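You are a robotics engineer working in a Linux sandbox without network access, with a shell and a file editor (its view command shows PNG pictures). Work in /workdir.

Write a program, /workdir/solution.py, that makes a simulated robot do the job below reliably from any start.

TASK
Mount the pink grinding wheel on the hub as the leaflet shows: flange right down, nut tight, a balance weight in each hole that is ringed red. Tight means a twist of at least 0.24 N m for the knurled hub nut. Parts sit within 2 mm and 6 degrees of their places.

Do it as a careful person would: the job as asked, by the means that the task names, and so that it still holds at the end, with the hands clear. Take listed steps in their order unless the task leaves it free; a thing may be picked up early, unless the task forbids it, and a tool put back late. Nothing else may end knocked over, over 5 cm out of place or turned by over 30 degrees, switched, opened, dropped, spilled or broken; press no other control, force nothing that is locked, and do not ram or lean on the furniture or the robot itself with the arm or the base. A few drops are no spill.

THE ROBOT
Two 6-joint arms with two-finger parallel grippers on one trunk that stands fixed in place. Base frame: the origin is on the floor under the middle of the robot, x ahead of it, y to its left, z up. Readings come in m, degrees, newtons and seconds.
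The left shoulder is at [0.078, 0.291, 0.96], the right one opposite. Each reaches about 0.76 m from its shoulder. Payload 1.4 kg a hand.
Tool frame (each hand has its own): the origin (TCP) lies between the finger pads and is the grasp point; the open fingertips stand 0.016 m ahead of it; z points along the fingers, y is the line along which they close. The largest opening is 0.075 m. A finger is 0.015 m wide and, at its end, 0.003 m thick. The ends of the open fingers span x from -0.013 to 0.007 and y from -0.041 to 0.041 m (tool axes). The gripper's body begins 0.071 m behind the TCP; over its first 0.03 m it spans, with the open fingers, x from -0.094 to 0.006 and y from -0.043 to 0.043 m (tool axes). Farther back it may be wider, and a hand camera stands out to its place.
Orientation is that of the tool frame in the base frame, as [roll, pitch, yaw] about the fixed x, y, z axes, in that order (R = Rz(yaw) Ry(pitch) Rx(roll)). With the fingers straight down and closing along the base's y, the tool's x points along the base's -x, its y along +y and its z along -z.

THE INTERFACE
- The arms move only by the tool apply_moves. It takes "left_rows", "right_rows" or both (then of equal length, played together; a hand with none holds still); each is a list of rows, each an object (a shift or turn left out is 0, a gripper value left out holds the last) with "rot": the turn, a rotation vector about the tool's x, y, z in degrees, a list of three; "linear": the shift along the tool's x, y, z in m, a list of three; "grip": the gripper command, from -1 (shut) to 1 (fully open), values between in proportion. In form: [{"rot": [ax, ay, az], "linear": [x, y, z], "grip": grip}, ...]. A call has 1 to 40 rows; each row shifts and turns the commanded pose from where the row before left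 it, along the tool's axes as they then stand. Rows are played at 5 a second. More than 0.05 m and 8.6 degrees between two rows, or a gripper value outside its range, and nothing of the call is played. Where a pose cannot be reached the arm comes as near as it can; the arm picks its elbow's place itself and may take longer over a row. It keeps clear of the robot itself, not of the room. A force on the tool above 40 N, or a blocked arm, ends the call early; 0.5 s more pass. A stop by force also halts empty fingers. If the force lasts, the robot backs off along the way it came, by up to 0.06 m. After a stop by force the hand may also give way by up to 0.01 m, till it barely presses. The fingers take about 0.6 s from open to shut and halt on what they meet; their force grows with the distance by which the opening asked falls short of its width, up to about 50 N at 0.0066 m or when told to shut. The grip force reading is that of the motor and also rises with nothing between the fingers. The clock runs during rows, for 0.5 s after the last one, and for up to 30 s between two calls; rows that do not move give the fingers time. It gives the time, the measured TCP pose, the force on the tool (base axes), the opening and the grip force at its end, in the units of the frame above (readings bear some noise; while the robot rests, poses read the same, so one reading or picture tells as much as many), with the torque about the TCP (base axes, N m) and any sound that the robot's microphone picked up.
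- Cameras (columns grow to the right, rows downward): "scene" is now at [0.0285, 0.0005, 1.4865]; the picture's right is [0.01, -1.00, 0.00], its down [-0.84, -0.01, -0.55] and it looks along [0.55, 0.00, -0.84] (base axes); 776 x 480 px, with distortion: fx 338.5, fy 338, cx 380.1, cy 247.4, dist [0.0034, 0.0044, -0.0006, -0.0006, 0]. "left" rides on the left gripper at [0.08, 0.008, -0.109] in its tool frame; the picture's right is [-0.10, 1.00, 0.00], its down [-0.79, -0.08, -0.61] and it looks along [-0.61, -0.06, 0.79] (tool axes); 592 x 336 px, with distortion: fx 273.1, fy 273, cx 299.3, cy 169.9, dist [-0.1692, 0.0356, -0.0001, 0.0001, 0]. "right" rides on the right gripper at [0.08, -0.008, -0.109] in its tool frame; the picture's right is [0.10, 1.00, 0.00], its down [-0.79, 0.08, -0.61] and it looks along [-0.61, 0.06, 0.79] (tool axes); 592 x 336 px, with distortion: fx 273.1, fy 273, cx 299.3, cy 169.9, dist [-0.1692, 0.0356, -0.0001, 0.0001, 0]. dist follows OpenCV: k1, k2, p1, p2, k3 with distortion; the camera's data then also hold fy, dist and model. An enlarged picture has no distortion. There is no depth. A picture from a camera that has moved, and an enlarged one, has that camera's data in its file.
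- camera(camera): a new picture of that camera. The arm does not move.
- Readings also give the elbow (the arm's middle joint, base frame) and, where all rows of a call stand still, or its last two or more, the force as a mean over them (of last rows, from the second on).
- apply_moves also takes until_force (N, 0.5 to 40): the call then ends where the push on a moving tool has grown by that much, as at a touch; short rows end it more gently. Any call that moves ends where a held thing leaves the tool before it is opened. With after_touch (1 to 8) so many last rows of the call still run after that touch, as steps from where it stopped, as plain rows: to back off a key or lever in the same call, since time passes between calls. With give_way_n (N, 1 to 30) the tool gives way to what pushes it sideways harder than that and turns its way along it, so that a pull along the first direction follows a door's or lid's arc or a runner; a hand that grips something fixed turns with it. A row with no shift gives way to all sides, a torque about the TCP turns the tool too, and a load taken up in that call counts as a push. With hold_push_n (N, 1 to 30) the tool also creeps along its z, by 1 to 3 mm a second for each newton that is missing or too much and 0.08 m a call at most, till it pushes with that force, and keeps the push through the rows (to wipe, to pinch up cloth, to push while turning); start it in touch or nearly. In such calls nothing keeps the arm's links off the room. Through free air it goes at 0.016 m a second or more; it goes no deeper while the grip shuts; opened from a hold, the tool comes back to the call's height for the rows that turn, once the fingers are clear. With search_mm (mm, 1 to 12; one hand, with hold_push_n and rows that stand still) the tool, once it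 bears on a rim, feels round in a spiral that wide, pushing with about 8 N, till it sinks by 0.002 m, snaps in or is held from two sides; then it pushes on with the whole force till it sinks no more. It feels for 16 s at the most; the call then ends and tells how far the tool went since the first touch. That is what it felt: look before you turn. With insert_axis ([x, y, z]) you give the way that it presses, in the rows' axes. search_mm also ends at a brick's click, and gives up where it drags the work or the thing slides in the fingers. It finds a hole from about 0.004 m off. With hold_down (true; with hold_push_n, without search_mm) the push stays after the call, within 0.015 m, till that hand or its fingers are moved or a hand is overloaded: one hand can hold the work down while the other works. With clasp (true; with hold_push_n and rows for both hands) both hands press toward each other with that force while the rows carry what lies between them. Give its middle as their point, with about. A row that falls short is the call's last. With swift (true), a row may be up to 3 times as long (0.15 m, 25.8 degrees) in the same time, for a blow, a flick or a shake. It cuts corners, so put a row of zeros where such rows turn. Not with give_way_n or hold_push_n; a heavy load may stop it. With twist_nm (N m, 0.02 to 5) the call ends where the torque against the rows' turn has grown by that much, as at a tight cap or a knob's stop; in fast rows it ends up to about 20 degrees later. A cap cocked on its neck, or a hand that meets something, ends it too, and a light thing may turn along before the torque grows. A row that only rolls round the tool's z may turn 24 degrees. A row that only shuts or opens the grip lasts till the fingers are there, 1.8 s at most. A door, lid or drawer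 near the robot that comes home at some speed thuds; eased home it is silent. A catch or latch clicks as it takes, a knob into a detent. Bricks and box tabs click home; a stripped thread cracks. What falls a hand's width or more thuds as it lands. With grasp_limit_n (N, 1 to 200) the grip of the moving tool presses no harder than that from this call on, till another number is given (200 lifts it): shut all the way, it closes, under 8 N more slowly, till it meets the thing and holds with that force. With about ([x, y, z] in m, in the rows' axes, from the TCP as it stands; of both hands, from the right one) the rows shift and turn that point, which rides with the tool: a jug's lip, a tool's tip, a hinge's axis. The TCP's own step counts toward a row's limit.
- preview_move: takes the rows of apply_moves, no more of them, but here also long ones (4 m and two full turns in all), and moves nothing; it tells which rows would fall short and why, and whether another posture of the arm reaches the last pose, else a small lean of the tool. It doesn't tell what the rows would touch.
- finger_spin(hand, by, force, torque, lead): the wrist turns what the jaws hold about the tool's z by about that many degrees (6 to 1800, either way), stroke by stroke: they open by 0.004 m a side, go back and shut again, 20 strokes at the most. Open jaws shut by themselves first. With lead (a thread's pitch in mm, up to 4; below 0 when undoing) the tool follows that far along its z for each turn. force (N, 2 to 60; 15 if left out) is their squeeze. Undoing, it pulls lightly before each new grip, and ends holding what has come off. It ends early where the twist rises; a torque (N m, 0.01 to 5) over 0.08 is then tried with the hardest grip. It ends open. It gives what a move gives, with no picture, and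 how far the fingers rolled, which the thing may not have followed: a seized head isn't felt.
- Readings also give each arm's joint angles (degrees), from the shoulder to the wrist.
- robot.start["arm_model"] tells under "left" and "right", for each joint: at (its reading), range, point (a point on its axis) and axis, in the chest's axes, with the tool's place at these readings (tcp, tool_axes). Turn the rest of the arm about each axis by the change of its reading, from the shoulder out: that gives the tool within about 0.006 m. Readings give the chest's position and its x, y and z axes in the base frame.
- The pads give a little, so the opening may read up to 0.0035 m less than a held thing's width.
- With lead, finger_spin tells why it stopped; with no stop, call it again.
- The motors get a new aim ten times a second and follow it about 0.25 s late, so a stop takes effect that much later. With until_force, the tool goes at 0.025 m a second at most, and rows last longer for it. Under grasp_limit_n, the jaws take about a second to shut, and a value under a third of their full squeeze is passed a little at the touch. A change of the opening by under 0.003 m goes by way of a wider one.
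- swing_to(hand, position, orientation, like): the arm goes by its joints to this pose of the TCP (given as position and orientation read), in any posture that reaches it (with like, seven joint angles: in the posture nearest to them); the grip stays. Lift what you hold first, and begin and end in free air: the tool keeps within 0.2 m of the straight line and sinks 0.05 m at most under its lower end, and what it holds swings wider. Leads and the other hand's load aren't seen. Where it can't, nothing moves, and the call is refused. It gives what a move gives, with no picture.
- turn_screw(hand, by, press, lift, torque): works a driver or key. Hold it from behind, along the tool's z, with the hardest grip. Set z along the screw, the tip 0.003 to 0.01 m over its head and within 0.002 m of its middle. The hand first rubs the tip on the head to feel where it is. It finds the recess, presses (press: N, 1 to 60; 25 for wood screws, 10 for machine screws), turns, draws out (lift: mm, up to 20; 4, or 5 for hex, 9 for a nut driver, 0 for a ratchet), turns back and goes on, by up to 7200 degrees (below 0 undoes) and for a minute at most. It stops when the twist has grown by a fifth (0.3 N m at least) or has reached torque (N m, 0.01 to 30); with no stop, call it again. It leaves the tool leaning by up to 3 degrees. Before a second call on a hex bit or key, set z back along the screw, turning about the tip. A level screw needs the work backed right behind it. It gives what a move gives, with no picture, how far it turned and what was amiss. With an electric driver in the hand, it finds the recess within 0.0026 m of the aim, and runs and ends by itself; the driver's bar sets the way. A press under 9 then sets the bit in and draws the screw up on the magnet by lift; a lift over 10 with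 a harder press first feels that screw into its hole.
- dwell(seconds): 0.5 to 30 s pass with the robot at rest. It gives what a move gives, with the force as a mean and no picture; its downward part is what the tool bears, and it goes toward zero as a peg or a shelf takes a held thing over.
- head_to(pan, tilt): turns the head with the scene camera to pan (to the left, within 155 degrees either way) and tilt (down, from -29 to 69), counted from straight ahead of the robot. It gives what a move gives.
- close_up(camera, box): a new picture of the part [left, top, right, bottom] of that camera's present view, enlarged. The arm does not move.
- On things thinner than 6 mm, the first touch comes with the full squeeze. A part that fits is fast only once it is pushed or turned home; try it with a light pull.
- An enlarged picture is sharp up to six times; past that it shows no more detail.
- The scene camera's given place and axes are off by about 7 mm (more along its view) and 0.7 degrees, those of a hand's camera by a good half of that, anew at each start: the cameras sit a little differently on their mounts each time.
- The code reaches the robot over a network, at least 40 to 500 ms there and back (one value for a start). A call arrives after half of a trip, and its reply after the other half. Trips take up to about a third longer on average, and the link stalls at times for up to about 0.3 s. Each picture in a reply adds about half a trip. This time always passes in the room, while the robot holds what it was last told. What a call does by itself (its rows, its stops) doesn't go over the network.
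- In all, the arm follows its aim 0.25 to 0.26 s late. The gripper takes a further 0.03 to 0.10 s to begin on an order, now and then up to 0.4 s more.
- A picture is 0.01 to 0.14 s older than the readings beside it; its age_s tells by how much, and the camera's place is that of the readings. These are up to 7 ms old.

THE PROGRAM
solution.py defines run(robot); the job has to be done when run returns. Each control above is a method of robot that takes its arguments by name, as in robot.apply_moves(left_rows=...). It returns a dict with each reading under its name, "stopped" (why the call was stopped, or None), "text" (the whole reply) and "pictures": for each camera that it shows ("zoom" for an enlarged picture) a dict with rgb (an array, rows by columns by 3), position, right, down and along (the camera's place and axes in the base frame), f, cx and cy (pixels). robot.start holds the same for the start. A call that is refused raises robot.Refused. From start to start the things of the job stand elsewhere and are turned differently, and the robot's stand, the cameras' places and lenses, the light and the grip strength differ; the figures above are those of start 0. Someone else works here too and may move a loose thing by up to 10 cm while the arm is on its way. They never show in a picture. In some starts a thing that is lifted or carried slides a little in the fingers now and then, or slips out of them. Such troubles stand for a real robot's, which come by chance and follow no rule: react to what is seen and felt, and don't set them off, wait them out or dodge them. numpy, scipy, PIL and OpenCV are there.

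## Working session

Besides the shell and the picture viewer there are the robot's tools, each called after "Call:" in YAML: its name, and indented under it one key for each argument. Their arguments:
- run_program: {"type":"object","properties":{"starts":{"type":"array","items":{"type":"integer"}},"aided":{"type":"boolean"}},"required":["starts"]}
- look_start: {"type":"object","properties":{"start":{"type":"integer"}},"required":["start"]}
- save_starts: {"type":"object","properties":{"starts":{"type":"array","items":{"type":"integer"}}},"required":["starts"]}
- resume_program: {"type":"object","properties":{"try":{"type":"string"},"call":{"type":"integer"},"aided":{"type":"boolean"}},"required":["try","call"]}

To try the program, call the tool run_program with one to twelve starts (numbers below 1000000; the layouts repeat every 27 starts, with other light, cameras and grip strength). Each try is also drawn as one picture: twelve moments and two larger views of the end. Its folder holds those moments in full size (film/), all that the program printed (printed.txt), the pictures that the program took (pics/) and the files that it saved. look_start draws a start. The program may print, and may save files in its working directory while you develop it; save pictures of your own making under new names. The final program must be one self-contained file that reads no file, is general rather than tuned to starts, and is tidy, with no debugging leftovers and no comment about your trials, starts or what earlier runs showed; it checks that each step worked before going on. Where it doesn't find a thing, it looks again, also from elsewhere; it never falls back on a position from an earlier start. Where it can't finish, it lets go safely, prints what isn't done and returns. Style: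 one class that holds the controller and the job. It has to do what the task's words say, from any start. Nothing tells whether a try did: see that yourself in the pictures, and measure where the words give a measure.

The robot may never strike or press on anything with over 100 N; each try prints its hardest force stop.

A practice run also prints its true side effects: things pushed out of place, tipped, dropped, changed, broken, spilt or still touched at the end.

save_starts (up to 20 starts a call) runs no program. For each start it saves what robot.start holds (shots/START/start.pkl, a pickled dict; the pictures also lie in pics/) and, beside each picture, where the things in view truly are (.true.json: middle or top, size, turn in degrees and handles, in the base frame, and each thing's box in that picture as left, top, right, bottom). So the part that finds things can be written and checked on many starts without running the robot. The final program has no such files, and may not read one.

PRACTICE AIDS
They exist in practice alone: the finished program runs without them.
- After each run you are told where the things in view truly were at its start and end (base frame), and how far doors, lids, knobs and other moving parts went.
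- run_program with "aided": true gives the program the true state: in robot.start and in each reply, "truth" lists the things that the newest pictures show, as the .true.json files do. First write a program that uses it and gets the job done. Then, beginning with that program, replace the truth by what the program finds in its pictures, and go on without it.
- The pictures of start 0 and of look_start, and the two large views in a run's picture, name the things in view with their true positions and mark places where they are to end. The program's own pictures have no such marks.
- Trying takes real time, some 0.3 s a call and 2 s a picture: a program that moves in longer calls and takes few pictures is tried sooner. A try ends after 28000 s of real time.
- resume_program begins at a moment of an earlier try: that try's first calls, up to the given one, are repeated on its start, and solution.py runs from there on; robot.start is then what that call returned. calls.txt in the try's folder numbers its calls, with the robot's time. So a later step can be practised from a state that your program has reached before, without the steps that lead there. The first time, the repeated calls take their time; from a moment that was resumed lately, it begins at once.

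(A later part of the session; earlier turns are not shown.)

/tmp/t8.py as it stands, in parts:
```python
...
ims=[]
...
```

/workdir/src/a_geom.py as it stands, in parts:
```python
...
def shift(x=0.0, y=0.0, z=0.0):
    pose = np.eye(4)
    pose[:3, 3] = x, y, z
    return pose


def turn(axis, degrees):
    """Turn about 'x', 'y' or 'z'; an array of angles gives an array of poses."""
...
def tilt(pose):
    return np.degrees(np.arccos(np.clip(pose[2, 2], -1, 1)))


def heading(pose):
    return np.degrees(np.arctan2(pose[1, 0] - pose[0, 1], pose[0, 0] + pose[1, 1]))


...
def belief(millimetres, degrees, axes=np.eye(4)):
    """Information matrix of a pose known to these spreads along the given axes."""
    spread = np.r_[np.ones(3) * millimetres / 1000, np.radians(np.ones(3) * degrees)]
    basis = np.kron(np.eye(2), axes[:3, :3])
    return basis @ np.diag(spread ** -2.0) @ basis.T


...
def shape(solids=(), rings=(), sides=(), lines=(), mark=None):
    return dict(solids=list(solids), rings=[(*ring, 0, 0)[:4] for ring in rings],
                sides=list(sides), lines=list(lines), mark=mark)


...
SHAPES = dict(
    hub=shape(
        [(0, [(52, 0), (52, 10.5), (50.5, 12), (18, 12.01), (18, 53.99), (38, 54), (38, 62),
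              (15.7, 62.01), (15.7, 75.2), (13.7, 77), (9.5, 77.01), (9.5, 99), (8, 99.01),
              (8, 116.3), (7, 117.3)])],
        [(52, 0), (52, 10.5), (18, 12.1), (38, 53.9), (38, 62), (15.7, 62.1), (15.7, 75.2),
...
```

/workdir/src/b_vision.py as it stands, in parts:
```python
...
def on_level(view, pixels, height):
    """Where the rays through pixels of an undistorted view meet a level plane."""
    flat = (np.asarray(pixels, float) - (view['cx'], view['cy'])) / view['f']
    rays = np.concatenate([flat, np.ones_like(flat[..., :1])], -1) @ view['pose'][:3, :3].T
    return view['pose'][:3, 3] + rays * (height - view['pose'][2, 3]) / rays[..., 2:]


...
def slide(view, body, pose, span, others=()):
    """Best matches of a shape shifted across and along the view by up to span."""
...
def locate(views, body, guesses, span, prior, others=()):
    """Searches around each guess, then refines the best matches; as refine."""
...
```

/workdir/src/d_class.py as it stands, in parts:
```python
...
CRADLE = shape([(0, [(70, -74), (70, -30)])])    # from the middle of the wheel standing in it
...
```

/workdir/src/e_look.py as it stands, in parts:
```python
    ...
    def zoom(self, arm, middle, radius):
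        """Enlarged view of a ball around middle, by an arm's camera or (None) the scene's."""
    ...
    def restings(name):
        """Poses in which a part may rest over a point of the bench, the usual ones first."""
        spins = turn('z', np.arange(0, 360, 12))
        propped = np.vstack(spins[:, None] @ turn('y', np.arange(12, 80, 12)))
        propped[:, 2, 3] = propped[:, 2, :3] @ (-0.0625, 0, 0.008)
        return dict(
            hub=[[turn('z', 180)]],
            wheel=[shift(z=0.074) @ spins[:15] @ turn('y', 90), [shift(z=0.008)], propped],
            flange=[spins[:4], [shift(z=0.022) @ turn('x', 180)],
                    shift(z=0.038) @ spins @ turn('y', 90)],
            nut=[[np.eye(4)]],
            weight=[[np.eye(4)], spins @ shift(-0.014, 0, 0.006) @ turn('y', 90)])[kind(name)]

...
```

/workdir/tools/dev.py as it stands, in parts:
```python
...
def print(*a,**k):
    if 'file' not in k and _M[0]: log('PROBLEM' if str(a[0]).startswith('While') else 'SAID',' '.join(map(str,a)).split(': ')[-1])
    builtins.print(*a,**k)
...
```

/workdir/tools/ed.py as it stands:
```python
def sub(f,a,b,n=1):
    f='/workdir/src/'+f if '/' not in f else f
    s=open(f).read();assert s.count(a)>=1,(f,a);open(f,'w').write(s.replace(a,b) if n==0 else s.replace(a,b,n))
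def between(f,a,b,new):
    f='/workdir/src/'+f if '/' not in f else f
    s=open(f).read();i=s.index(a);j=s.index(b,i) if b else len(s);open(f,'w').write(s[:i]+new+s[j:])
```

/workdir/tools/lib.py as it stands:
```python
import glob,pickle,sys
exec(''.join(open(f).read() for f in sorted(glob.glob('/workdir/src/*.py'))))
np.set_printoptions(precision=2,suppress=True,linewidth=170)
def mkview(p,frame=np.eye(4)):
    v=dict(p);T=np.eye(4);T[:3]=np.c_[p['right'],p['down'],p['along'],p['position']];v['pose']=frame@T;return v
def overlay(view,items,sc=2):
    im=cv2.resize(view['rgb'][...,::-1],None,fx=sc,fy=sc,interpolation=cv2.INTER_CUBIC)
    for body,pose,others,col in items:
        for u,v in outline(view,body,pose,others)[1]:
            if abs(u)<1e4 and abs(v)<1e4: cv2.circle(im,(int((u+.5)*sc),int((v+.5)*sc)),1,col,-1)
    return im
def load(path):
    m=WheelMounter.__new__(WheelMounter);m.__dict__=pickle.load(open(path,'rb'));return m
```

```bash
cd /workdir && grep -v "tap \|follow \|dip \|work_in" runs/081_start163/log.txt | cut -c1-170 | head -120; ls runs/081_start163/pics | head -150 | grep png | tr '\n' ' '
```

```text
[0 t0.0] SURVEY []
[8 t9.7]   fit hub q 0.77 d [17.6  1.4 -5.8 -0.9 -0.4 -0.2] at [564.4 133.9 744.2] tilt 1.0
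[9 t9.7]   fit wheel q 0.24 d [-13.3  -7.4 -24.   -5.9  -7.4   0.2] at [550.7 127.7 817.8] tilt 10.3
[9 t9.7] INSPECT wheel q 0.20 aside -2.6 height -18.4 tilt 6.9 yaw 0.2
[10 t9.7]   fit wheel q 0.89 d [ -7.3 -17.9  -3.6  -1.1   0.3 147.4] at [542.1 315.6 814.6] tilt 90.9
[11 t9.7]   fit flange q 0.85 d [25.   6.5  6.3 -1.1 -0.4 12. ] at [661.6 -88.5 750.4] tilt 1.2
[12 t9.7]   fit nut q 0.81 d [-2.8  0.2  1.  -0.8  0.2 -0. ] at [425.8  77.  745.1] tilt 0.8
[13 t9.7]   fit weight q 0.84 d [ 0.9 -1.   0.2 -0.8 -0.4  0.3] at [452.3 -67.  744.4] tilt 0.9
[14 t9.7]   fit weight q 0.80 d [ 1.5 -0.2 -0.1 -0.8 -0.6 -0.1] at [ 411.3 -107.4  744.1] tilt 1.0
[14 t9.7] CALIBRATE ['left']
[15 t13.6]   grip (0.075,) 0.0752 0.0
[17 t18.3]   fit x q 0.78 d [-3.9  0.8  3.1 -0.2  0.   0. ] at [429.3 124.2 921.5] tilt 140.2
[18 t18.3]   fit hub q 0.84 d [-66.1 -68.2 -75.2 -13.1  13.7  -4.1] at [549.8 151.2 724.8] tilt 3.7
[19 t18.3]   fit hub q 0.76 d [-0.1  0.1  0.9 -0.  -0.5 -0.2] at [549.8 151.3 725.7] tilt 3.4
[19 t18.3]   reconcile [-0.16 -0.06 -0.08 -2.52 -0.78  3.44] [ -3.07 -15.3    6.44] res [array([-0.1, -0.4,  0.2,  0.3, -0.1,  0. ])]
[21 t22.3]   fit hub q 0.85 d [-2.  -3.1  1.3 -0.3  0.2  0.7] at [562.5 130.8 745.5] tilt 1.2
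[22 t22.3]   fit hub q 0.86 d [-0.1  0.2  0.5 -0.1 -0.1 -0.2] at [562.4 130.9 745.9] tilt 1.3
[22 t22.3]   reconcile [-0.22  0.04 -0.08 -2.86 -0.96  3.67] [ -4.16 -13.93   5.49] res [array([-0.9, -1.7,  0.5,  0.1,  0.1,  0.1]), array([ 0.8,  1.3, -0.3,  0.2,  0.2,
[24 t27.8] CALIBRATE ['right']
[25 t28.8]   grip (0.075,) 0.0752 0.0
[27 t34.5]   fit x q 0.76 d [ 0.   0.2 -3.1 -0.   0.1 -0. ] at [504.7  16.3 914.9] tilt 140.5
[28 t34.5]   fit hub q 0.80 d [ 37.5 -61.9 -54.5 -13.1  -5.4  -3.8] at [553.8 159.7 745.2] tilt 1.7
[29 t34.5]   fit hub q 0.73 d [-0.5  0.2  0.4  0.1  0.1  0.1] at [553.3 159.9 745.6] tilt 1.7
[29 t34.5]   reconcile [-0.14 -0.03 -0.01  1.13  2.63  1.89] [ 5.55 -8.53  6.81] res [array([ 0.2, -0.2,  0.2, -0. ,  0.1, -0. ])]
[31 t38.3]   fit hub q 0.80 d [ 2.6 -2.7  2.6 -0.3 -0.2 -0.3] at [567.  131.2 746.8] tilt 1.3
[32 t38.3]   fit hub q 0.73 d [-0.   0.1  0.4  0.2 -0.5 -2.2] at [567.  131.2 747.2] tilt 1.4
[32 t38.3]   reconcile [-0.19  0.05 -0.02  0.98  2.16  1.76] [ 5.31 -9.49  5.66] res [array([ 1.4, -1.5,  0.8, -0.4,  0.1, -0.3]), array([-1.2,  1.3, -0.7, -0.1,  0.3,  0
[34 t45.6] PLAN wheel 2.3 right lean 90 [ 51.  75.  48. -17.  -8.  -4.] [ 55.  71.  90. -68.  51.  91.] [563.93 134.98 820.  ]
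[34 t45.6] PICK ['right', 'wheel', 'wheel', 0.02]
[35 t47.7]   grip (0.075,) 0.0752 0.0
[37 t55.8]   fit wheel q 0.82 d [ 2.4 -0.6  9.2 -0.1 -0.1 -0.7] at [544.5 314.9 823.8] tilt 91.0
[38 t57.3]   grip (0.044,) 0.0439 0.0
[41 t65.0]   settle 2 calls, left [-2.4  2.1 -1.1 -0.5  0.4  0.2]
[44 t71.6]   settle 2 calls, left [ 0.7  1.2 -0.3 -0.8 -0.   0. ]
[45 t72.8]   grip (0,) 0.0157 53.9
[46 t76.6] PROBLEM the wheel slipped out of the fingers.
[47 t77.8]   grip (0.0152,) 0.0151 0.1
[48 t81.0] SURVEY []
[55 t91.4]   fit wheel q 0.25 d [-13.1  -7.3 -24.4  -5.9  -7.2   0.3] at [550.8 127.7 817.4] tilt 10.2
[55 t91.4] INSPECT wheel q 0.20 aside -2.6 height -18.4 tilt 6.9 yaw 0.2
[56 t91.4]   fit wheel q 0.38 d [ -8.8 -21.7  -5.8   0.2  -0.  145.8] at [537.7 311.3 812.4] tilt 89.9
[56 t91.4]   fit wheel q 0.19 d [  0.2 -37.3   5.3  -1.4   0.7  -2.7] at [546.6 295.6 757.5] tilt 1.6
[56 t91.4]   fit wheel q 0.26 d [-24.2  18.4   2.8  18.3  57.2 -32.2] at [522.2 351.4 767.8] tilt 71.2
[57 t91.4]   fit wheel q 0.22 d [ 20.8 -15.7 -12.7   0.4   3.   -7.1] at [627.1 -88.  805.5] tilt 93.0
[57 t91.4]   fit wheel q 0.21 d [ 51.3 -17.7   1.8   2.1  -0.1   2.5] at [657.6 -90.  754. ] tilt 2.2
[57 t91.4]   fit wheel q 0.20 d [  30.3  -15.3   10.6   -4.9   -3.4 -100.8] at [636.6 -87.6 775.6] tilt 6.8
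[58 t91.4]   fit wheel q 0.16 d [ 55.8  38.9  -1.9  -1.4   0.6 131.6] at [451.4 110.3 816.3] tilt 91.2
[58 t91.4]   fit wheel q 0.12 d [ 82.5  16.  -95.5  -0.8   1.   -0.2] at [478.1  87.4 656.7] tilt 1.2
[58 t91.4]   fit wheel q 0.26 d [-9.4 44.6 43.4 -0.3 49.7  0.6] at [386.2 115.9 808.4] tilt 61.7
[59 t91.4]   fit wheel q 0.31 d [-6.  -1.5 -7.  -0.5  0.7 69.1] at [ 519.5 -204.9  811.1] tilt 90.8
[59 t91.4]   fit wheel q 0.13 d [-18.1 -56.6 -44.3  -1.3  -0.2  -0.1] at [ 507.4 -260.   707.9] tilt 1.3
[59 t91.4]   fit wheel q 0.20 d [ 34.4   0.6  69.6  43.5  48.  -76.1] at [ 560.  -202.8  834.6] tilt 71.5
[60 t91.4]   fit wheel q 0.62 d [-30.3  -5.4 -20.6  -0.5   0.7  73.5] at [247.4 -67.1 797.6] tilt 90.8
[60 t91.4]   fit wheel q 0.08 d [  0.1 -33.2 -33.1  -0.1  -0.1   0.4] at [277.9 -94.9 719. ] tilt 0.1
[60 t91.4]   fit wheel q 0.77 d [42.5  0.8 57.6 -0.1 55.2  0.3] at [320.2 -60.9 822.6] tilt 67.2
[61 t91.4]   fit flange q 0.85 d [24.8  5.6  6.7 -1.1 -0.4 12. ] at [661.3 -88.5 750.9] tilt 1.1
[62 t91.4]   fit nut q 0.27 d [-7.2 -3.4 -0.6 -0.   0.6  0. ] at [591.9 370.7 743.6] tilt 0.6
[63 t91.4]   fit nut q 0.18 d [14.2 11.6 -0.2 -0.2  0.3 -0.5] at [574.3 336.9 744. ] tilt 0.3
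[64 t91.4]   fit nut q 0.83 d [-2.4 -1.1  1.3 -1.   0.4 -0.2] at [425.6  76.9 745.5] tilt 1.1
[65 t91.4]   fit weight q 0.84 d [ 1.7 -0.5  0.1 -0.7 -0.4 -0. ] at [452.3 -67.  744.3] tilt 0.8
[66 t91.4]   fit weight q 0.77 d [ 0.4 -0.9  0.6 -0.8 -0.6  0. ] at [ 411.1 -107.3  744.8] tilt 1.0
[68 t91.4]   fit wheel q 0.37 d [-10.  -22.9  -4.1   0.   -0.  145.8] at [536.4 310.4 814.1] tilt 90.0
[68 t91.4]   fit wheel q 0.17 d [ 11.4 -31.8 -10.2  -0.1   0.4   0.2] at [557.8 301.5 741.9] tilt 0.4
[68 t91.4]   fit wheel q 0.28 d [-21.3  18.5  -6.7  19.2  57.9 -33.2] at [525.1 351.8 758.3] tilt 72.0
[69 t91.4]   fit wheel q 0.75 d [-44.8 -36.1  14.7  -0.6   0.8  73.5] at [233.2 -62.3 832.9] tilt 90.9
[69 t91.4]   fit wheel q 0.10 d [ -8.5 -15.2  17.8  -0.5   0.4  -1.9] at [269.5 -41.4 769.9] tilt 0.7
[69 t91.4]   fit wheel q 0.77 d [40.4 29.8 61.3 -0.1 55.2  0.2] at [318.4   3.6 826.3] tilt 67.2
[70 t91.4]   fit wheel q 0.12 d [16.  40.7 -2.4 -0.  -0.2 -1.1] at [294.  426.7 815.8] tilt 89.8
[70 t91.4]   fit wheel q 0.03 d [-9.6 33.5 13.9 -0.1 -0.1  0.2] at [268.4 419.5 766.1] tilt 0.1
[70 t91.4]   fit wheel q 0.76 d [40.   3.1 57.6 -0.1 55.2  0.3] at [318.  389.1 822.6] tilt 67.2
[71 t91.4]   fit wheel q 0.13 d [  6.1   8.8  14.9  -0.2   0.  167.9] at [284.1 447.8 833.1] tilt 90.1
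[71 t91.4]   fit wheel q 0.04 d [-13.8  15.8  24.    0.6   0.1   0. ] at [264.2 454.8 776.2] tilt 0.7
[71 t91.4]   fit wheel q 0.76 d [40.3  0.7 56.5 -0.1 55.2  0.3] at [318.3 439.8 821.5] tilt 67.2
[72 t91.4]   fit wheel q 0.09 d [ 22.5  -7.7 -22.    0.   -0.4  10.8] at [300.5 326.2 796.2] tilt 89.6
[72 t91.4]   fit wheel q 0.03 d [ -1.5 -41.7  -2.9   0.3   0.2  -0. ] at [276.5 292.2 749.3] tilt 0.3
[72 t91.4]   fit wheel q 0.77 d [39.7  6.9 59.  -0.1 55.1  0.3] at [317.7 340.9 824. ] tilt 67.2
[73 t130.3]   grip (0.075,) 0.0752 0.1
[75 t135.0]   fit hub q 0.85 d [ 0.3  1.4  2.7 -0.2 -0.5  0.1] at [564.7 135.3 746.9] tilt 1.4
[77 t135.0]   fit wheel q 0.22 d [ 27.1 -20.7 -10.6  -0.3   0.6  48.8] at [487.7  18.  807.6] tilt 90.6
[77 t135.0]   fit wheel q 0.24 d [45.1  4.9 46.4 -0.7 -0.4 -1. ] at [505.7  43.6 798.6] tilt 0.8
[77 t135.0]   fit wheel q 0.33 d [  45.    26.5   68.4   10.1    8.2 -101.3] at [505.6  65.2 833.4] tilt 23.3
[78 t135.0]   fit wheel q 0.49 d [-11.9 -29.6  -2.1  -0.   -0.6  -0.5] at [515.1 185.8 816.1] tilt 89.4
[78 t135.0]   fit wheel q 0.13 d [-30.8 -84.9  38.9   0.6  -0.7  -0.1] at [496.2 130.5 791. ] tilt 0.9
[78 t135.0]   fit wheel q 0.24 d [-39.8 -42.3  48.8  19.9  30.4 -64.5] at [487.2 173.1 813.8] tilt 46.4
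[79 t135.0]   fit wheel q 0.32 d [13.4  4.3 40.5 -1.6  2.5 63.5] at [684.1 267.4 858.7] tilt 92.8
[79 t135.0]   fit wheel q 0.15 d [-19.  -53.4  15.7  -0.2  -0.1  -0.3] at [651.7 209.7 767.9] tilt 0.2
[79 t135.0]   fit wheel q 0.77 d [ 0.4  1.4 38.6 -1.8 34.6  5.9] at [671.1 264.5 803.6] tilt 46.6
[80 t135.0]   fit wheel q 0.15 d [-29.7 -38.7  40.3   0.1  -1.   14.1] at [530.6 174.7 858.4] tilt 89.0
[80 t135.0]   fit wheel q 0.19 d [-19.6 -51.4  11.4   0.1  -0.5   0.5] at [540.8 161.9 763.6] tilt 0.5
[80 t135.0]   fit wheel q 0.14 d [48.7 17.3 82.9  4.  47.4 -9.1] at [609.  230.6 847.9] tilt 59.5
[81 t135.0]   fit wheel q 0.43 d [  4.4  -6.3 -28.7  -0.1   0.6  12.9] at [566.  116.2 789.5] tilt 90.6
[81 t135.0]   fit wheel q 0.32 d [  6.  -23.1 -38.1   1.1  -2.1  -3.1] at [567.6  99.4 714.1] tilt 2.4
[81 t135.0]   fit wheel q 0.22 d [-17.9  15.9  79.6  15.3  20.7 -71.6] at [543.6 138.4 844.6] tilt 36.1
[85 t156.3]   fit wheel q 0.66 d [-29.5   2.3 -23.3  -0.6   0.7  73.5] at [248.6 -67.4 794.9] tilt 90.9
[85 t156.3]   fit wheel q 0.09 d [-11.9  29.8  25.8  -0.5   0.1   0.5] at [266.2 -40.  778. ] tilt 0.5
[85 t156.3]   fit wheel q 0.77 d [42.3  7.3 57.4 -0.1 55.2  0.2] at [320.3 -62.4 822.4] tilt 67.2
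[86 t156.3]   fit wheel q 0.17 d [-29.4 -40.6 -31.8  -0.6   0.6  87. ] at [248.6 -58.2 786.4] tilt 90.8
[86 t156.3]   fit wheel q 0.10 d [-16.8 -20.1  36.7  -0.1  -0.4   0.8] at [261.3 -37.7 788.9] tilt 0.4
[86 t156.3]   fit wheel q 0.78 d [38.  52.9 66.3 -0.1 55.2  0.3] at [316.1  35.2 831.3] tilt 67.2
[87 t156.3]   fit wheel q 0.24 d [52.5 18.6 14.5  0.7 -2.5 27.7] at [735.7 255.  832.7] tilt 87.5
[87 t156.3]   fit wheel q 0.21 d [75.1 37.6 -7.   0.2 -1.   1.7] at [758.3 274.  745.2] tilt 1.0
[87 t156.3]   fit wheel q 0.35 d [-17.4  39.5  41.1  -3.1  34.6   9.8] at [665.9 275.9 806.1] tilt 46.7
[88 t156.3]   fit wheel q 0.09 d [ 21.5  14.5 -16.   -0.8   0.1 170.1] at [299.6  49.  802.1] tilt 90.5
[88 t156.3]   fit wheel q 0.08 d [-24.7 -47.   26.   -0.4  -0.   -1.3] at [253.4 -12.5 778.2] tilt 0.4
[88 t156.3]   fit wheel q 0.77 d [41.5  1.8 58.  -0.1 55.2  0.3] at [319.6  36.2 823. ] tilt 67.2
[89 t156.3]   fit wheel q 0.09 d [ 21.   50.4 -16.4   0.   -0.3   9.8] at [299.1 213.7 801.8] tilt 89.7
[89 t156.3]   fit wheel q 0.03 d [-6.9 -0.4 11.4  0.2  0.1  0. ] at [271.2 162.8 763.6] tilt 0.2
[89 t156.3]   fit wheel q 0.77 d [41.5 -1.7 56.6 -0.1 55.2  0.2] at [319.6 161.6 821.6] tilt 67.2
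[90 t177.5]   grip (0.075,) 0.0749 0.0
[92 t183.8]   fit hub q 0.82 d [-2.3 -0.1 -1.5 -0.3 -0.2 -0.3] at [562.2 133.8 742.7] tilt 1.4
[94 t183.8]   fit wheel q 0.35 d [18.4  8.2 20.5 -0.   0.3 13. ] at [718.3   6.7 838.7] tilt 90.3
[94 t183.8]   fit wheel q 0.12 d [-38.1  18.7  37.7   0.2  -0.5  -0.4] at [661.8  17.2 789.9] tilt 0.6
[94 t183.8]   fit wheel q 0.40 d [-32.3  -3.6  93.   -1.9  43.7   5.2] at [667.6  -5.1 858. ] tilt 55.7
[95 t183.8]   fit wheel q 0.26 d [-12.6  29.8   5.   -0.1   0.1  88.8] at [520.4  58.4 823.2] tilt 90.2
[95 t183.8]   fit wheel q 0.20 d [ 8.4 38.4 41.  -0.6 -0.4  2.3] at [541.4  67.  793.1] tilt 0.7
[95 t183.8]   fit wheel q 0.28 d [  5.9   1.2  63.8 -32.6  22.8 106.4] at [538.9  29.8 828.8] tilt 46.1
[96 t183.8]   fit wheel q 0.21 d [ 35.6  10.4  31.1  -2.1   0.4 156.3] at [725.3 108.8 849.3] tilt 91.5
[96 t183.8]   fit wheel q 0.14 d [-46.3   3.3  21.3   1.2   2.3  -2.4] at [643.4 101.7 773.4] tilt 2.6
[96 t183.8]   fit wheel q 0.31 d [ 33.1   4.6 -17.2  -3.3  37.5   9.8] at [722.8 103.  747.8] tilt 49.6
[97 t183.8]   fit wheel q 0.34 d [43.4 -1.5 -5.6  0.1  1.2 -0. ] at [550.5 105.2 812.6] tilt 91.2
000_left.png 000_right.png 000_scene.png 007_scene.png 008_zoom.png 009_zoom.png 010_zoom.png 011_zoom.png 012_zoom.png 013_zoom.png 014_zoom.png 015_zoom.png 019_zoom.png 020_zoom.png 021_zoom.png 023_zoom.png 024_zoom.png 031_zoom.png 032_zoom.png 033_zoom.png 035_zoom.png 036_zoom.png 043_zoom.png 064_scene.png 065_zoom.png 066_zoom.png 067_zoom.png 068_zoom.png 069_zoom.png 071_zoom.png 072_zoom.png 074_zoom.png 075_zoom.png 076_zoom.png 077_zoom.png 078_zoom.png 079_zoom.png 080_zoom.png 081_zoom.png 083_zoom.png 084_zoom.png 086_zoom.png 087_zoom.png 092_zoom.png 093_zoom.png 094_zoom.png 095_zoom.png 096_zoom.png 097_zoom.png 099_zoom.png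 103_zoom.png 104_zoom.png 105_zoom.png 106_zoom.png 108_zoom.png 109_zoom.png 113_zoom.png 114_zoom.png 115_zoom.png 116_zoom.png 118_zoom.png 119_zoom.png 126_scene.png 127_zoom.png 128_zoom.png 129_zoom.png 130_zoom.png 131_zoom.png 132_zoom.png 133_zoom.png 135_zoom.png 136_zoom.png 137_zoom.png 138_zoom.png 139_zoom.png 
```

View /workdir/runs/081_start163/film.png

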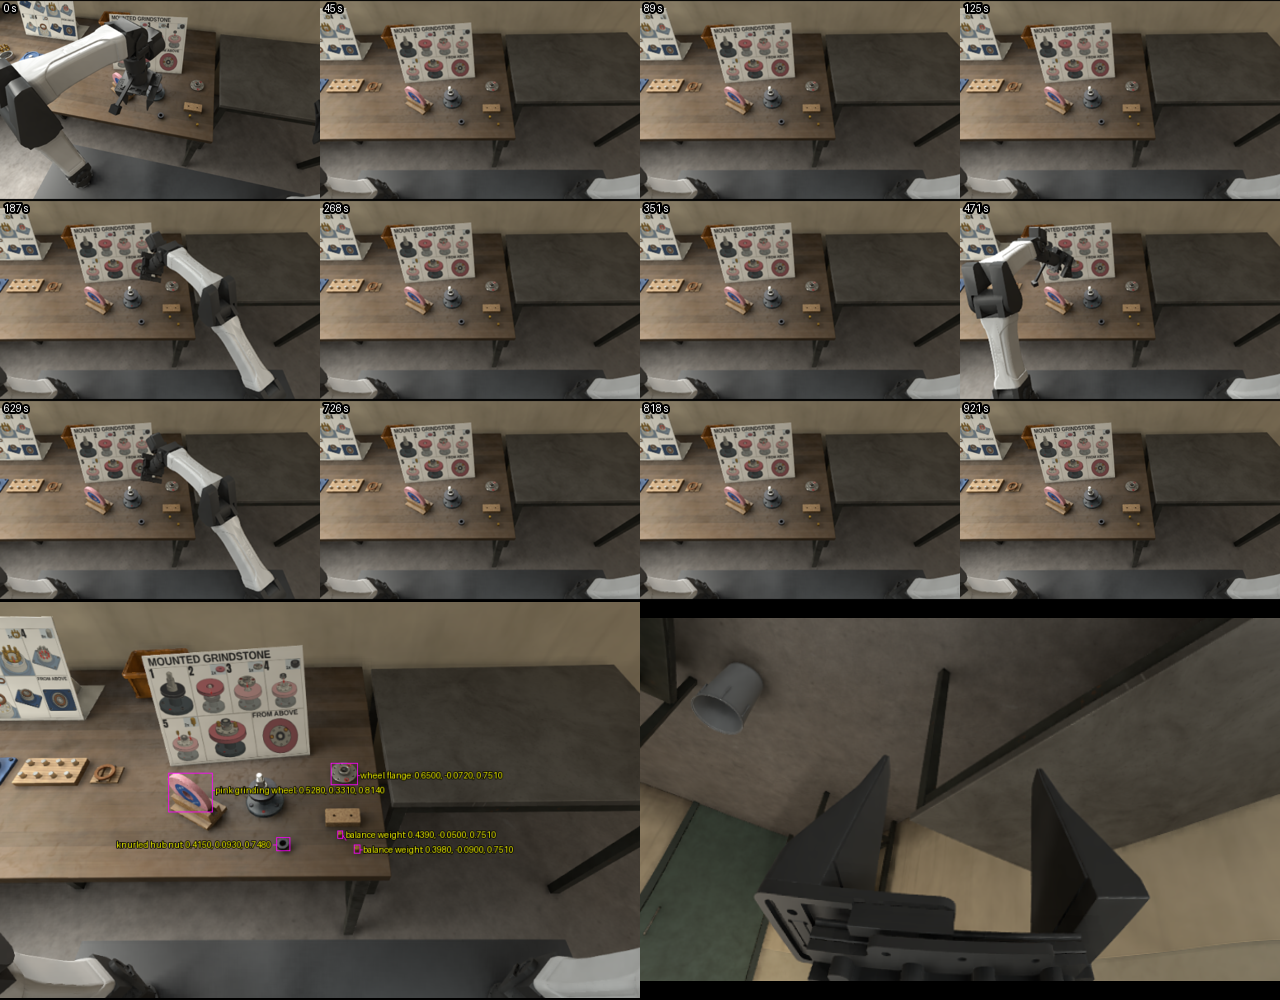

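```bash
cd /workdir && mkdir -p data/w163 && cp runs/081_start163/pics/{011,067}_zoom.* data/w163/ && cat > /tmp/w.py <<'EOF'
exec(open('tools/lib.py').read())
import json
from PIL import Image
def ld(p):
    j=json.load(open(p+'.json'));j['rgb']=np.array(Image.open(p+'.png').convert('RGB'));return mkview(j)
W=SHAPES['wheel'];ims=[]
for n in('011','067'):
    v=ld('data/w163/%s_zoom'%n);h,w=v['rgb'].shape[:2];spot=on_level(v,(w/2,h/2),.7442+.074)
    for cants in([0],[-6,0,6]):
        g=[shift(*spot)@turn('z',a)@turn('y',90+c) for a in range(0,180,12) for c in cants]
        o=[(CRADLE,shift(*spot))]
        f=sorted([(s,heading(x),tilt(x),p[:3,3]*1000) for x in g for s,p in slide(v,W,x,.05,o)],key=lambda t:-t[0])[:5]
        for x in f: print('   ',x)
        pose,q,_=locate([v],W,g,.05,belief(30,(1.5,1.5,30)),o)
        print(n,cants,q,pose[:3,3]*1000,pose[:3,2],tilt(pose))
        ims.append(overlay(v,[(W,pose,o,(0,255,0))],1))
cv2.imwrite('/tmp/m.png',np.vstack([np.hstack(ims[:2]),np.hstack(ims[2:])]))
EOF
python /tmp/w.py
```

```text
    (np.float64(0.505334885393987), np.float64(144.0), np.float64(90.0), array([556.28, 320.88, 792.16]))
    (np.float64(0.4540500828477203), np.float64(144.0), np.float64(90.0), array([540.27, 311.37, 811.97]))
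    (np.float64(0.45385767270440924), np.float64(144.0), np.float64(90.0), array([523.67, 300.34, 831.35]))
    (np.float64(0.37082665839803564), np.float64(132.0), np.float64(90.0), array([537.37, 320.09, 778.96]))
    (np.float64(0.3521467870595504), np.float64(156.0), np.float64(90.0), array([562.8 , 339.17, 796.72]))
011 [0] 0.8898919 [542.16 315.61 814.51] [-0.84  0.54 -0.02] 90.86147830137034
    (np.float64(0.505334885393987), np.float64(144.0), np.float64(90.0), array([556.28, 320.88, 792.16]))
    (np.float64(0.4639605687669486), np.float64(132.0), np.float64(96.00000000000001), array([532.84, 316.14, 775.8 ]))
    (np.float64(0.4540500828477203), np.float64(144.0), np.float64(90.0), array([540.27, 311.37, 811.97]))
    (np.float64(0.45385767270440924), np.float64(144.0), np.float64(90.0), array([523.67, 300.34, 831.35]))
    (np.float64(0.4295031403842038), np.float64(132.0), np.float64(96.00000000000001), array([501.85, 303.38, 816.11]))
011 [-6, 0, 6] 0.8898919 [542.16 315.61 814.51] [-0.84  0.54 -0.02] 90.86147830137034
    (np.float64(0.4400040986107998), np.float64(144.0), np.float64(90.0), array([552.91, 318.72, 791.72]))
    (np.float64(0.4334648654885488), np.float64(144.0), np.float64(90.0), array([521.73, 299.8 , 831.8 ]))
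    (np.float64(0.4246520684689892), np.float64(156.0), np.float64(90.0), array([560.07, 336.97, 796.72]))
    (np.float64(0.42358128281890367), np.float64(144.0), np.float64(90.0), array([537.63, 310.04, 811.98]))
    (np.float64(0.3899605944265727), np.float64(156.0), np.float64(90.0), array([543.36, 325.56, 815.98]))
067 [0] 0.3628117 [537.   310.82 813.21] [-0.83  0.56  0.  ] 89.89441140704382
    (np.float64(0.4921847572011396), np.float64(132.0), np.float64(96.00000000000001), array([529.51, 316.37, 775.39]))
    (np.float64(0.4430322145160876), np.float64(132.0), np.float64(96.00000000000001), array([514.09, 306.17, 795.54]))
    (np.float64(0.4400040986107998), np.float64(144.0), np.float64(90.0), array([552.91, 318.72, 791.72]))
    (np.float64(0.4334648654885488), np.float64(144.0), np.float64(90.0), array([521.73, 299.8 , 831.8 ]))
    (np.float64(0.4246520684689892), np.float64(156.0), np.float64(90.0), array([560.07, 336.97, 796.72]))
067 [-6, 0, 6] 0.3628117 [537.   310.82 813.21] [-0.83  0.56  0.  ] 89.89441140704382
```

View /tmp/m.png

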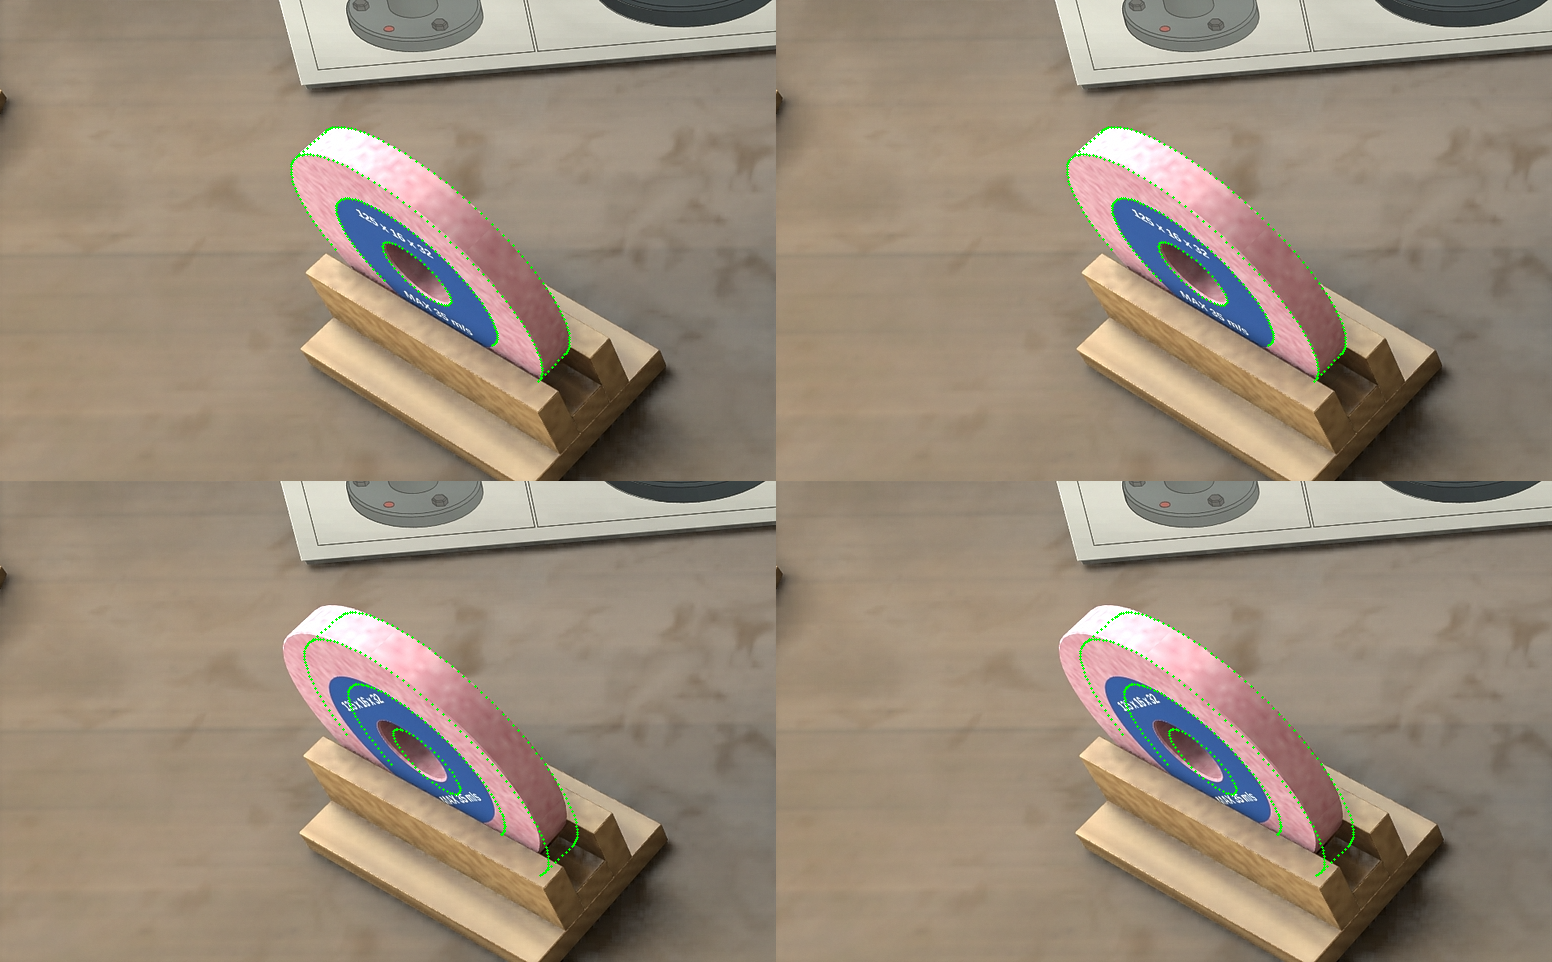

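```bash
cd /workdir && cat > /tmp/w2.py <<'EOF'
exec(open('tools/lib.py').read())
import re,json
from PIL import Image
def ld(p):
    j=json.load(open(p));j['rgb']=np.array(Image.open(p[:-4]+'png').convert('RGB'));return mkview(j)
W=SHAPES['wheel'];part=int(sys.argv[1])
files=[sorted(glob.glob(r+'/pics/0[01]*zoom.json'))[3:4] for r in sorted(glob.glob('runs/081_*')+glob.glob('runs/07[23]_*'))]
files=['data/w163/067_zoom.json']+[f[0] for f in files if f]
for f in files[part::2]:
    v=ld(f);h,w=v['rgb'].shape[:2];spot=on_level(v,(w/2,h/2),.742+.074);o=[(CRADLE,shift(*spot))];pr=belief(30,(1.5,1.5,30))
    G=lambda A:[shift(*spot)@turn('z',a)@turn('y',90) for a in A]
    pose,q,_=locate([v],W,G(range(0,180,3)),.05,pr,o);a0=np.degrees(np.arctan2(pose[1,2],pose[0,2]))
    out=[]
    for step in(12,6,4):
        out.append([locate([v],W,G(a0+ph*step+np.arange(-2,2)*step),.05,pr,o)[1] for ph in(.3,.5,.7)])
    print(f[5:17],'%.2f %.0f'%(q,a0),*np.array(out),flush=True)
EOF
(python /tmp/w2.py 0 > /tmp/o0 & python /tmp/w2.py 1 > /tmp/o1; wait); cat /tmp/o0 /tmp/o1
```

```text
w163/067_zoo 0.90 149 [0.9  0.34 0.9 ] [0.9  0.9  0.91] [0.91 0.9  0.91]
072_start139 0.37 98 [0.36 0.31 0.32] [0.29 0.37 0.32] [0.36 0.35 0.37]
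072_start141 0.22 96 [0.19 0.19 0.22] [0.21 0.24 0.23] [0.29 0.21 0.28]
072_start143 0.24 33 [0.25 0.21 0.2 ] [0.25 0.25 0.21] [0.25 0.27 0.25]
072_start145 0.23 83 [0.21 0.22 0.2 ] [0.23 0.21 0.21] [0.24 0.25 0.23]
072_start147 0.24 97 [0.26 0.26 0.23] [0.33 0.29 0.24] [0.23 0.25 0.29]
072_start149 0.20 140 [0.21 0.21 0.18] [0.22 0.21 0.17] [0.27 0.23 0.22]
073_start151 0.18 151 [0.16 0.16 0.19] [0.17 0.17 0.18] [0.17 0.15 0.2 ]
073_start153 0.23 150 [0.25 0.24 0.23] [0.22 0.19 0.21] [0.23 0.21 0.2 ]
073_start155 0.24 94 [0.31 0.3  0.21] [0.3  0.3  0.31] [0.29 0.27 0.31]
073_start157 0.25 108 [0.25 0.21 0.22] [0.24 0.21 0.21] [0.25 0.23 0.24]
073_start159 0.83 142 [0.83 0.83 0.83] [0.83 0.83 0.83] [0.83 0.83 0.83]
073_start161 0.22 101 [0.19 0.23 0.2 ] [0.29 0.28 0.2 ] [0.22 0.33 0.23]
081_start163 0.90 147 [0.9  0.33 0.89] [0.9  0.9  0.89] [0.9  0.89 0.9 ]
081_start165 0.86 158 [0.87 0.86 0.86] [0.86 0.86 0.87] [0.86 0.86 0.86]
081_start167 0.29 104 [0.28 0.22 0.24] [0.25 0.32 0.31] [0.27 0.35 0.32]
081_start169 0.16 149 [0.19 0.19 0.19] [0.18 0.2  0.2 ] [0.19 0.18 0.21]
081_start171 0.22 95 [0.27 0.28 0.27] [0.23 0.25 0.3 ] [0.35 0.23 0.27]
081_start173 0.21 157 [0.21 0.23 0.22] [0.23 0.21 0.22] [0.21 0.22 0.22]
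072_start138 0.90 158 [0.9 0.9 0.9] [0.9 0.9 0.9] [0.9 0.9 0.9]
072_start140 0.87 17 [0.87 0.87 0.87] [0.87 0.87 0.87] [0.88 0.87 0.87]
072_start142 0.20 95 [0.28 0.26 0.25] [0.38 0.25 0.33] [0.19 0.31 0.22]
072_start144 0.89 154 [0.88 0.88 0.89] [0.88 0.88 0.89] [0.88 0.88 0.88]
072_start146 0.21 161 [0.19 0.19 0.17] [0.23 0.17 0.18] [0.22 0.22 0.18]
072_start148 0.88 153 [0.88 0.32 0.44] [0.88 0.88 0.88] [0.88 0.88 0.88]
073_start150 0.26 47 [0.24 0.22 0.2 ] [0.24 0.25 0.21] [0.24 0.24 0.25]
073_start152 0.16 112 [0.25 0.27 0.22] [0.21 0.13 0.24] [0.27 0.26 0.26]
073_start154 0.33 109 [0.3  0.25 0.17] [0.27 0.29 0.28] [0.27 0.29 0.28]
073_start156 0.25 57 [0.23 0.22 0.24] [0.25 0.25 0.27] [0.25 0.26 0.27]
073_start158 0.18 159 [0.19 0.18 0.17] [0.17 0.19 0.18] [0.17 0.14 0.15]
073_start160 0.25 96 [0.25 0.26 0.24] [0.28 0.27 0.28] [0.26 0.26 0.27]
081_start162 0.17 96 [0.2  0.2  0.21] [0.21 0.2  0.2 ] [0.21 0.23 0.2 ]
081_start164 0.20 149 [0.22 0.22 0.2 ] [0.23 0.23 0.22] [0.21 0.22 0.22]
081_start166 0.36 97 [0.4  0.36 0.4 ] [0.36 0.38 0.3 ] [0.37 0.37 0.42]
081_start168 0.18 151 [0.23 0.24 0.21] [0.19 0.21 0.24] [0.2  0.18 0.19]
081_start170 0.27 33 [0.29 0.27 0.27] [0.29 0.26 0.29] [0.29 0.29 0.28]
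081_start172 0.25 83 [0.2  0.21 0.19] [0.23 0.22 0.25] [0.24 0.21 0.25]
```

```bash
cd /workdir && ls runs/081_start162/pics | head -12 | tr '\n' ' '; ls runs/081_start162/pics | wc -l; cat > /tmp/ed4.py <<'EOF'
exec(open('tools/ed.py').read())
sub('e_look.py',"""        spins = turn('z', np.arange(0, 360, 12))
        propped = np.vstack(spins[:, None] @ turn('y', np.arange(12, 80, 12)))
""","""        spin, slope = np.random.uniform(-6, 6, 2)    # so that each look tries other angles
        spins = turn('z', spin + np.arange(0, 360, 12))
        propped = np.vstack(spins[:, None] @ turn('y', slope + np.arange(12, 80, 12)))
""")
sub('e_look.py',"""            wheel=[shift(z=0.074) @ spins[:15] @ turn('y', 90), [shift(z=0.008)], propped],
""","""            wheel=[shift(z=0.074) @ turn('z', np.arange(0, 180, 4)) @ turn('y', 90),
                   [shift(z=0.008)], propped],
""")
EOF
python /tmp/ed4.py; ls data; ls tools; for s in 162 164 166 168 169 172; do echo == $s; grep -B7 PROBLEM runs/081_start$s/log.txt | grep -v "tap \|follow " | cut -c1-150; done
```

```text
000_left.json 000_left.png 000_right.json 000_right.png 000_scene.json 000_scene.png 007_scene.json 007_scene.png 008_zoom.json 008_zoom.png 009_zoom.json 009_zoom.png 582
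004_start7
007_start7
009_start7
bear.pkl
calib.pkl
cp
cps
fits
flip160
flips
geo.pkl
hubs.pkl
mc
ov
over
plan
prev.pkl
w163
__pycache__
approach.py
bear.py
build.sh
calib_data.py
dev.py
dips.py
drift.py
e_capsize.py
e_two.py
e_wheel.py
ed.py
exp_base.py
kin.py
lay.py
layouts.py
learn_test.py
lg.sh
lib.py
m.py
mc.py
mont.py
plan_test.py
sm.py
smoke.py
vis.py
== 162
[443 t666.8]   fit weight q 0.68 d [ 2.8 -1.2 -1.   0.2 -0.2  0. ] at [ 511.  -177.3  731.1] tilt 0.3
[443 t666.8]   fit weight q 0.39 d [  7.5   2.2  -0.5   0.    0.3 -20.1] at [ 501.7 -174.   737.6] tilt 90.3
[443 t666.8] PLAN first weight 1.9 left lean 25 [-53.  48.  88.  17.  -3.   2.] [-24.  45.  71.  48.  19.  57.] [510.21  81.94 813.18]
[443 t666.8] PICK ['left', 'first weight', 'weight', 0.015]
[444 t670.5]   grip (0.075,) 0.0747 0.0
[446 t676.9]   fit weight q 0.04 d [ 8.9 -3.4 13.6 -0.   0.2  0. ] at [389.7 -85.8 745.5] tilt 0.3
[446 t676.9] PROBLEM the first weight is not where it was.
== 164
[599 t1036.3] INSPECT first weight q 0.75 aside 0.4 height 0.4 tilt 0.6 yaw -0.1
[600 t1036.3]   fit weight q 0.73 d [ 3.7 -1.9 -1.9  0.2 -0.6  0.6] at [ 561.2 -197.8  732.7] tilt 0.6
[600 t1036.3] PLAN second weight 10.4 right lean 50 [ 12.  43. 114. -26.  -3.  -4.] [ 32.  60.  57.  17. -20. -20.] [578.33  73.97 815.54]
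[600 t1036.3] PICK ['right', 'second weight', 'weight', 0.015]
[601 t1040.5]   grip (0.075,) 0.0752 0.0
[603 t1045.6]   fit weight q 0.17 d [ 5.6 -6.4  8.2  0.6 -0.3  0. ] at [ 566.7 -204.2  740.8] tilt 1.2
[603 t1045.6] PROBLEM the second weight is not where it was.
== 166
[49 t71.3]   settle 1 calls, left [ 0.  -1.1  0.1  0.3  0.6 -0.2]
[50 t72.5]   grip (0,) 0.0158 50.8
[51 t72.5] TEXT apply_moves ['stopped in row 10 (left hand): the held thing left the tool; the commanded pose is now the measured one']
[51 t75.1]   STOPPED at [-23.5  26.   82.2  63.1   5.4  35.3] F [-0.5, 0.3, 0.3] rows 10 [[23.8, 81.0, 64.4], [23.8, 81.0, 64.4], [25.4, 81.9, 63.3]]
[52 t75.9]   RESYNC at [-23.6  26.   82.2  63.1   5.3  35.3] cmd [-23.5  26.   82.2  63.1   5.4  35.3] F [0.5, -0.5, 0.0]
[52 t75.9] PROBLEM the wheel slipped out of the fingers.
--
[192 t222.3] PICK ['right', 'flange', 'flange', 0.015]
[193 t226.2]   grip (0.075,) 0.0752 0.1
[195 t231.9]   fit flange q 0.71 d [-2.8 -2.3 -4.1  1.  -0.7  0.2] at [555.7 -68.3 737.7] tilt 1.7
[196 t233.4]   grip (0.05,) 0.05 0.0
[198 t235.6]   fit flange q 0.04 d [ 4.1  1.9  7.9 -0.4 -1.  -0.1] at [562.6 -64.1 749.7] tilt 2.0
[198 t235.6] PROBLEM the flange is not where it was.
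== 168
[422 t685.5]   fit weight q 0.36 d [ 4.3 -1.7 -0.3 -0.   0.1  0.8] at [418.7 -71.6 744.6] tilt 90.1
[423 t685.5]   fit weight q 0.77 d [ 3.4 -1.6 -1.7  0.6 -0.2 -0.2] at [ 514.6 -175.   737.2] tilt 0.6
[423 t685.5] PLAN first weight 2.2 left lean 30 [-43.  57.  73.  24.   7.  16.] [-21.  49.  66.  53.  25.  59.] [498.53  93.72 820.34]
[423 t685.5] PICK ['left', 'first weight', 'weight', 0.015]
[424 t690.2]   grip (0.075,) 0.0745 0.0
[426 t697.0]   fit weight q 0.08 d [  5.5 -12.4   7.1  -0.   -0.2  -0. ] at [436.5 -82.9 744.2] tilt 0.7
[426 t697.0] PROBLEM the first weight is not where it was.
== 169
[113 t163.4]   fit weight q 0.29 d [  3.5   4.1  -0.1   0.    0.1 -24.4] at [ 374.7 -153.6  735.9] tilt 90.1
[114 t163.4]   fit weight q 0.74 d [ 1.9 -1.8 -1.3 -0.1 -0.2 -0.1] at [ 457.8 -221.1  728.7] tilt 0.3
[114 t163.4] PLAN flange 2.3 right lean 35 [26. 60. 66. 26. 20. 35.] [ 34.  52.  63.  36. -20. -27.] [502.62  55.82 807.98]
[114 t163.4] PICK ['right', 'flange', 'flange', 0.015]
[115 t170.5]   grip (0.075,) 0.0749 0.1
[117 t176.4]   fit flange q 0.11 d [  7.7 -13.1  11.5   0.   -1.2   0.4] at [586.9 -92.  741.6] tilt 1.3
[117 t176.4] PROBLEM the flange is not where it was.
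== 172
[44 t73.6]   settle 3 calls, left [ 0.2  0.8  1.1 -0.  -0.   0.2]
[45 t75.1]   grip (0,) 0.0157 60.1
[46 t75.1] TEXT apply_moves ['stopped in row 12 (left hand): the held thing left the tool; the commanded pose is now the measured one']
[46 t78.1]   STOPPED at [-18.1  36.6  67.8  45.7  12.6  27.3] F [0.6, -0.6, -0.1] rows 12 [[34.3, 66.7, 46.9], [34.3, 66.7, 46.9], [36.0, 67.7, 45.6]]
[47 t79.1]   RESYNC at [-18.   36.6  67.8  45.6  12.8  27.5] cmd [-18.1  36.6  67.8  45.7  12.6  27.3] F [1.6, -0.8, -0.4]
[47 t79.1] PROBLEM the wheel slipped out of the fingers.
--
[69 t113.3]   settle 2 calls, left [-0.7  0.8  0.5  1.2 -0.2  0.1]
[70 t114.7]   grip (0,) 0.0158 60.3
[71 t114.7] TEXT apply_moves ['stopped in row 12 (left hand): the held thing left the tool; the commanded pose is now the measured one']
[71 t118.1]   STOPPED at [-18.   34.9  70.3  43.8  13.3  27.3] F [-0.2, -0.5, -0.4] rows 12 [[33.7, 68.3, 45.5], [33.7, 68.3, 45.5], [35.4, 69.3, 44.2
[72 t119.0]   RESYNC at [-17.9  34.9  70.3  43.8  13.5  27.4] cmd [-18.   34.9  70.3  43.8  13.3  27.3] F [0.2, -0.5, 1.0]
[72 t119.0] PROBLEM the wheel slipped out of the fingers.
```

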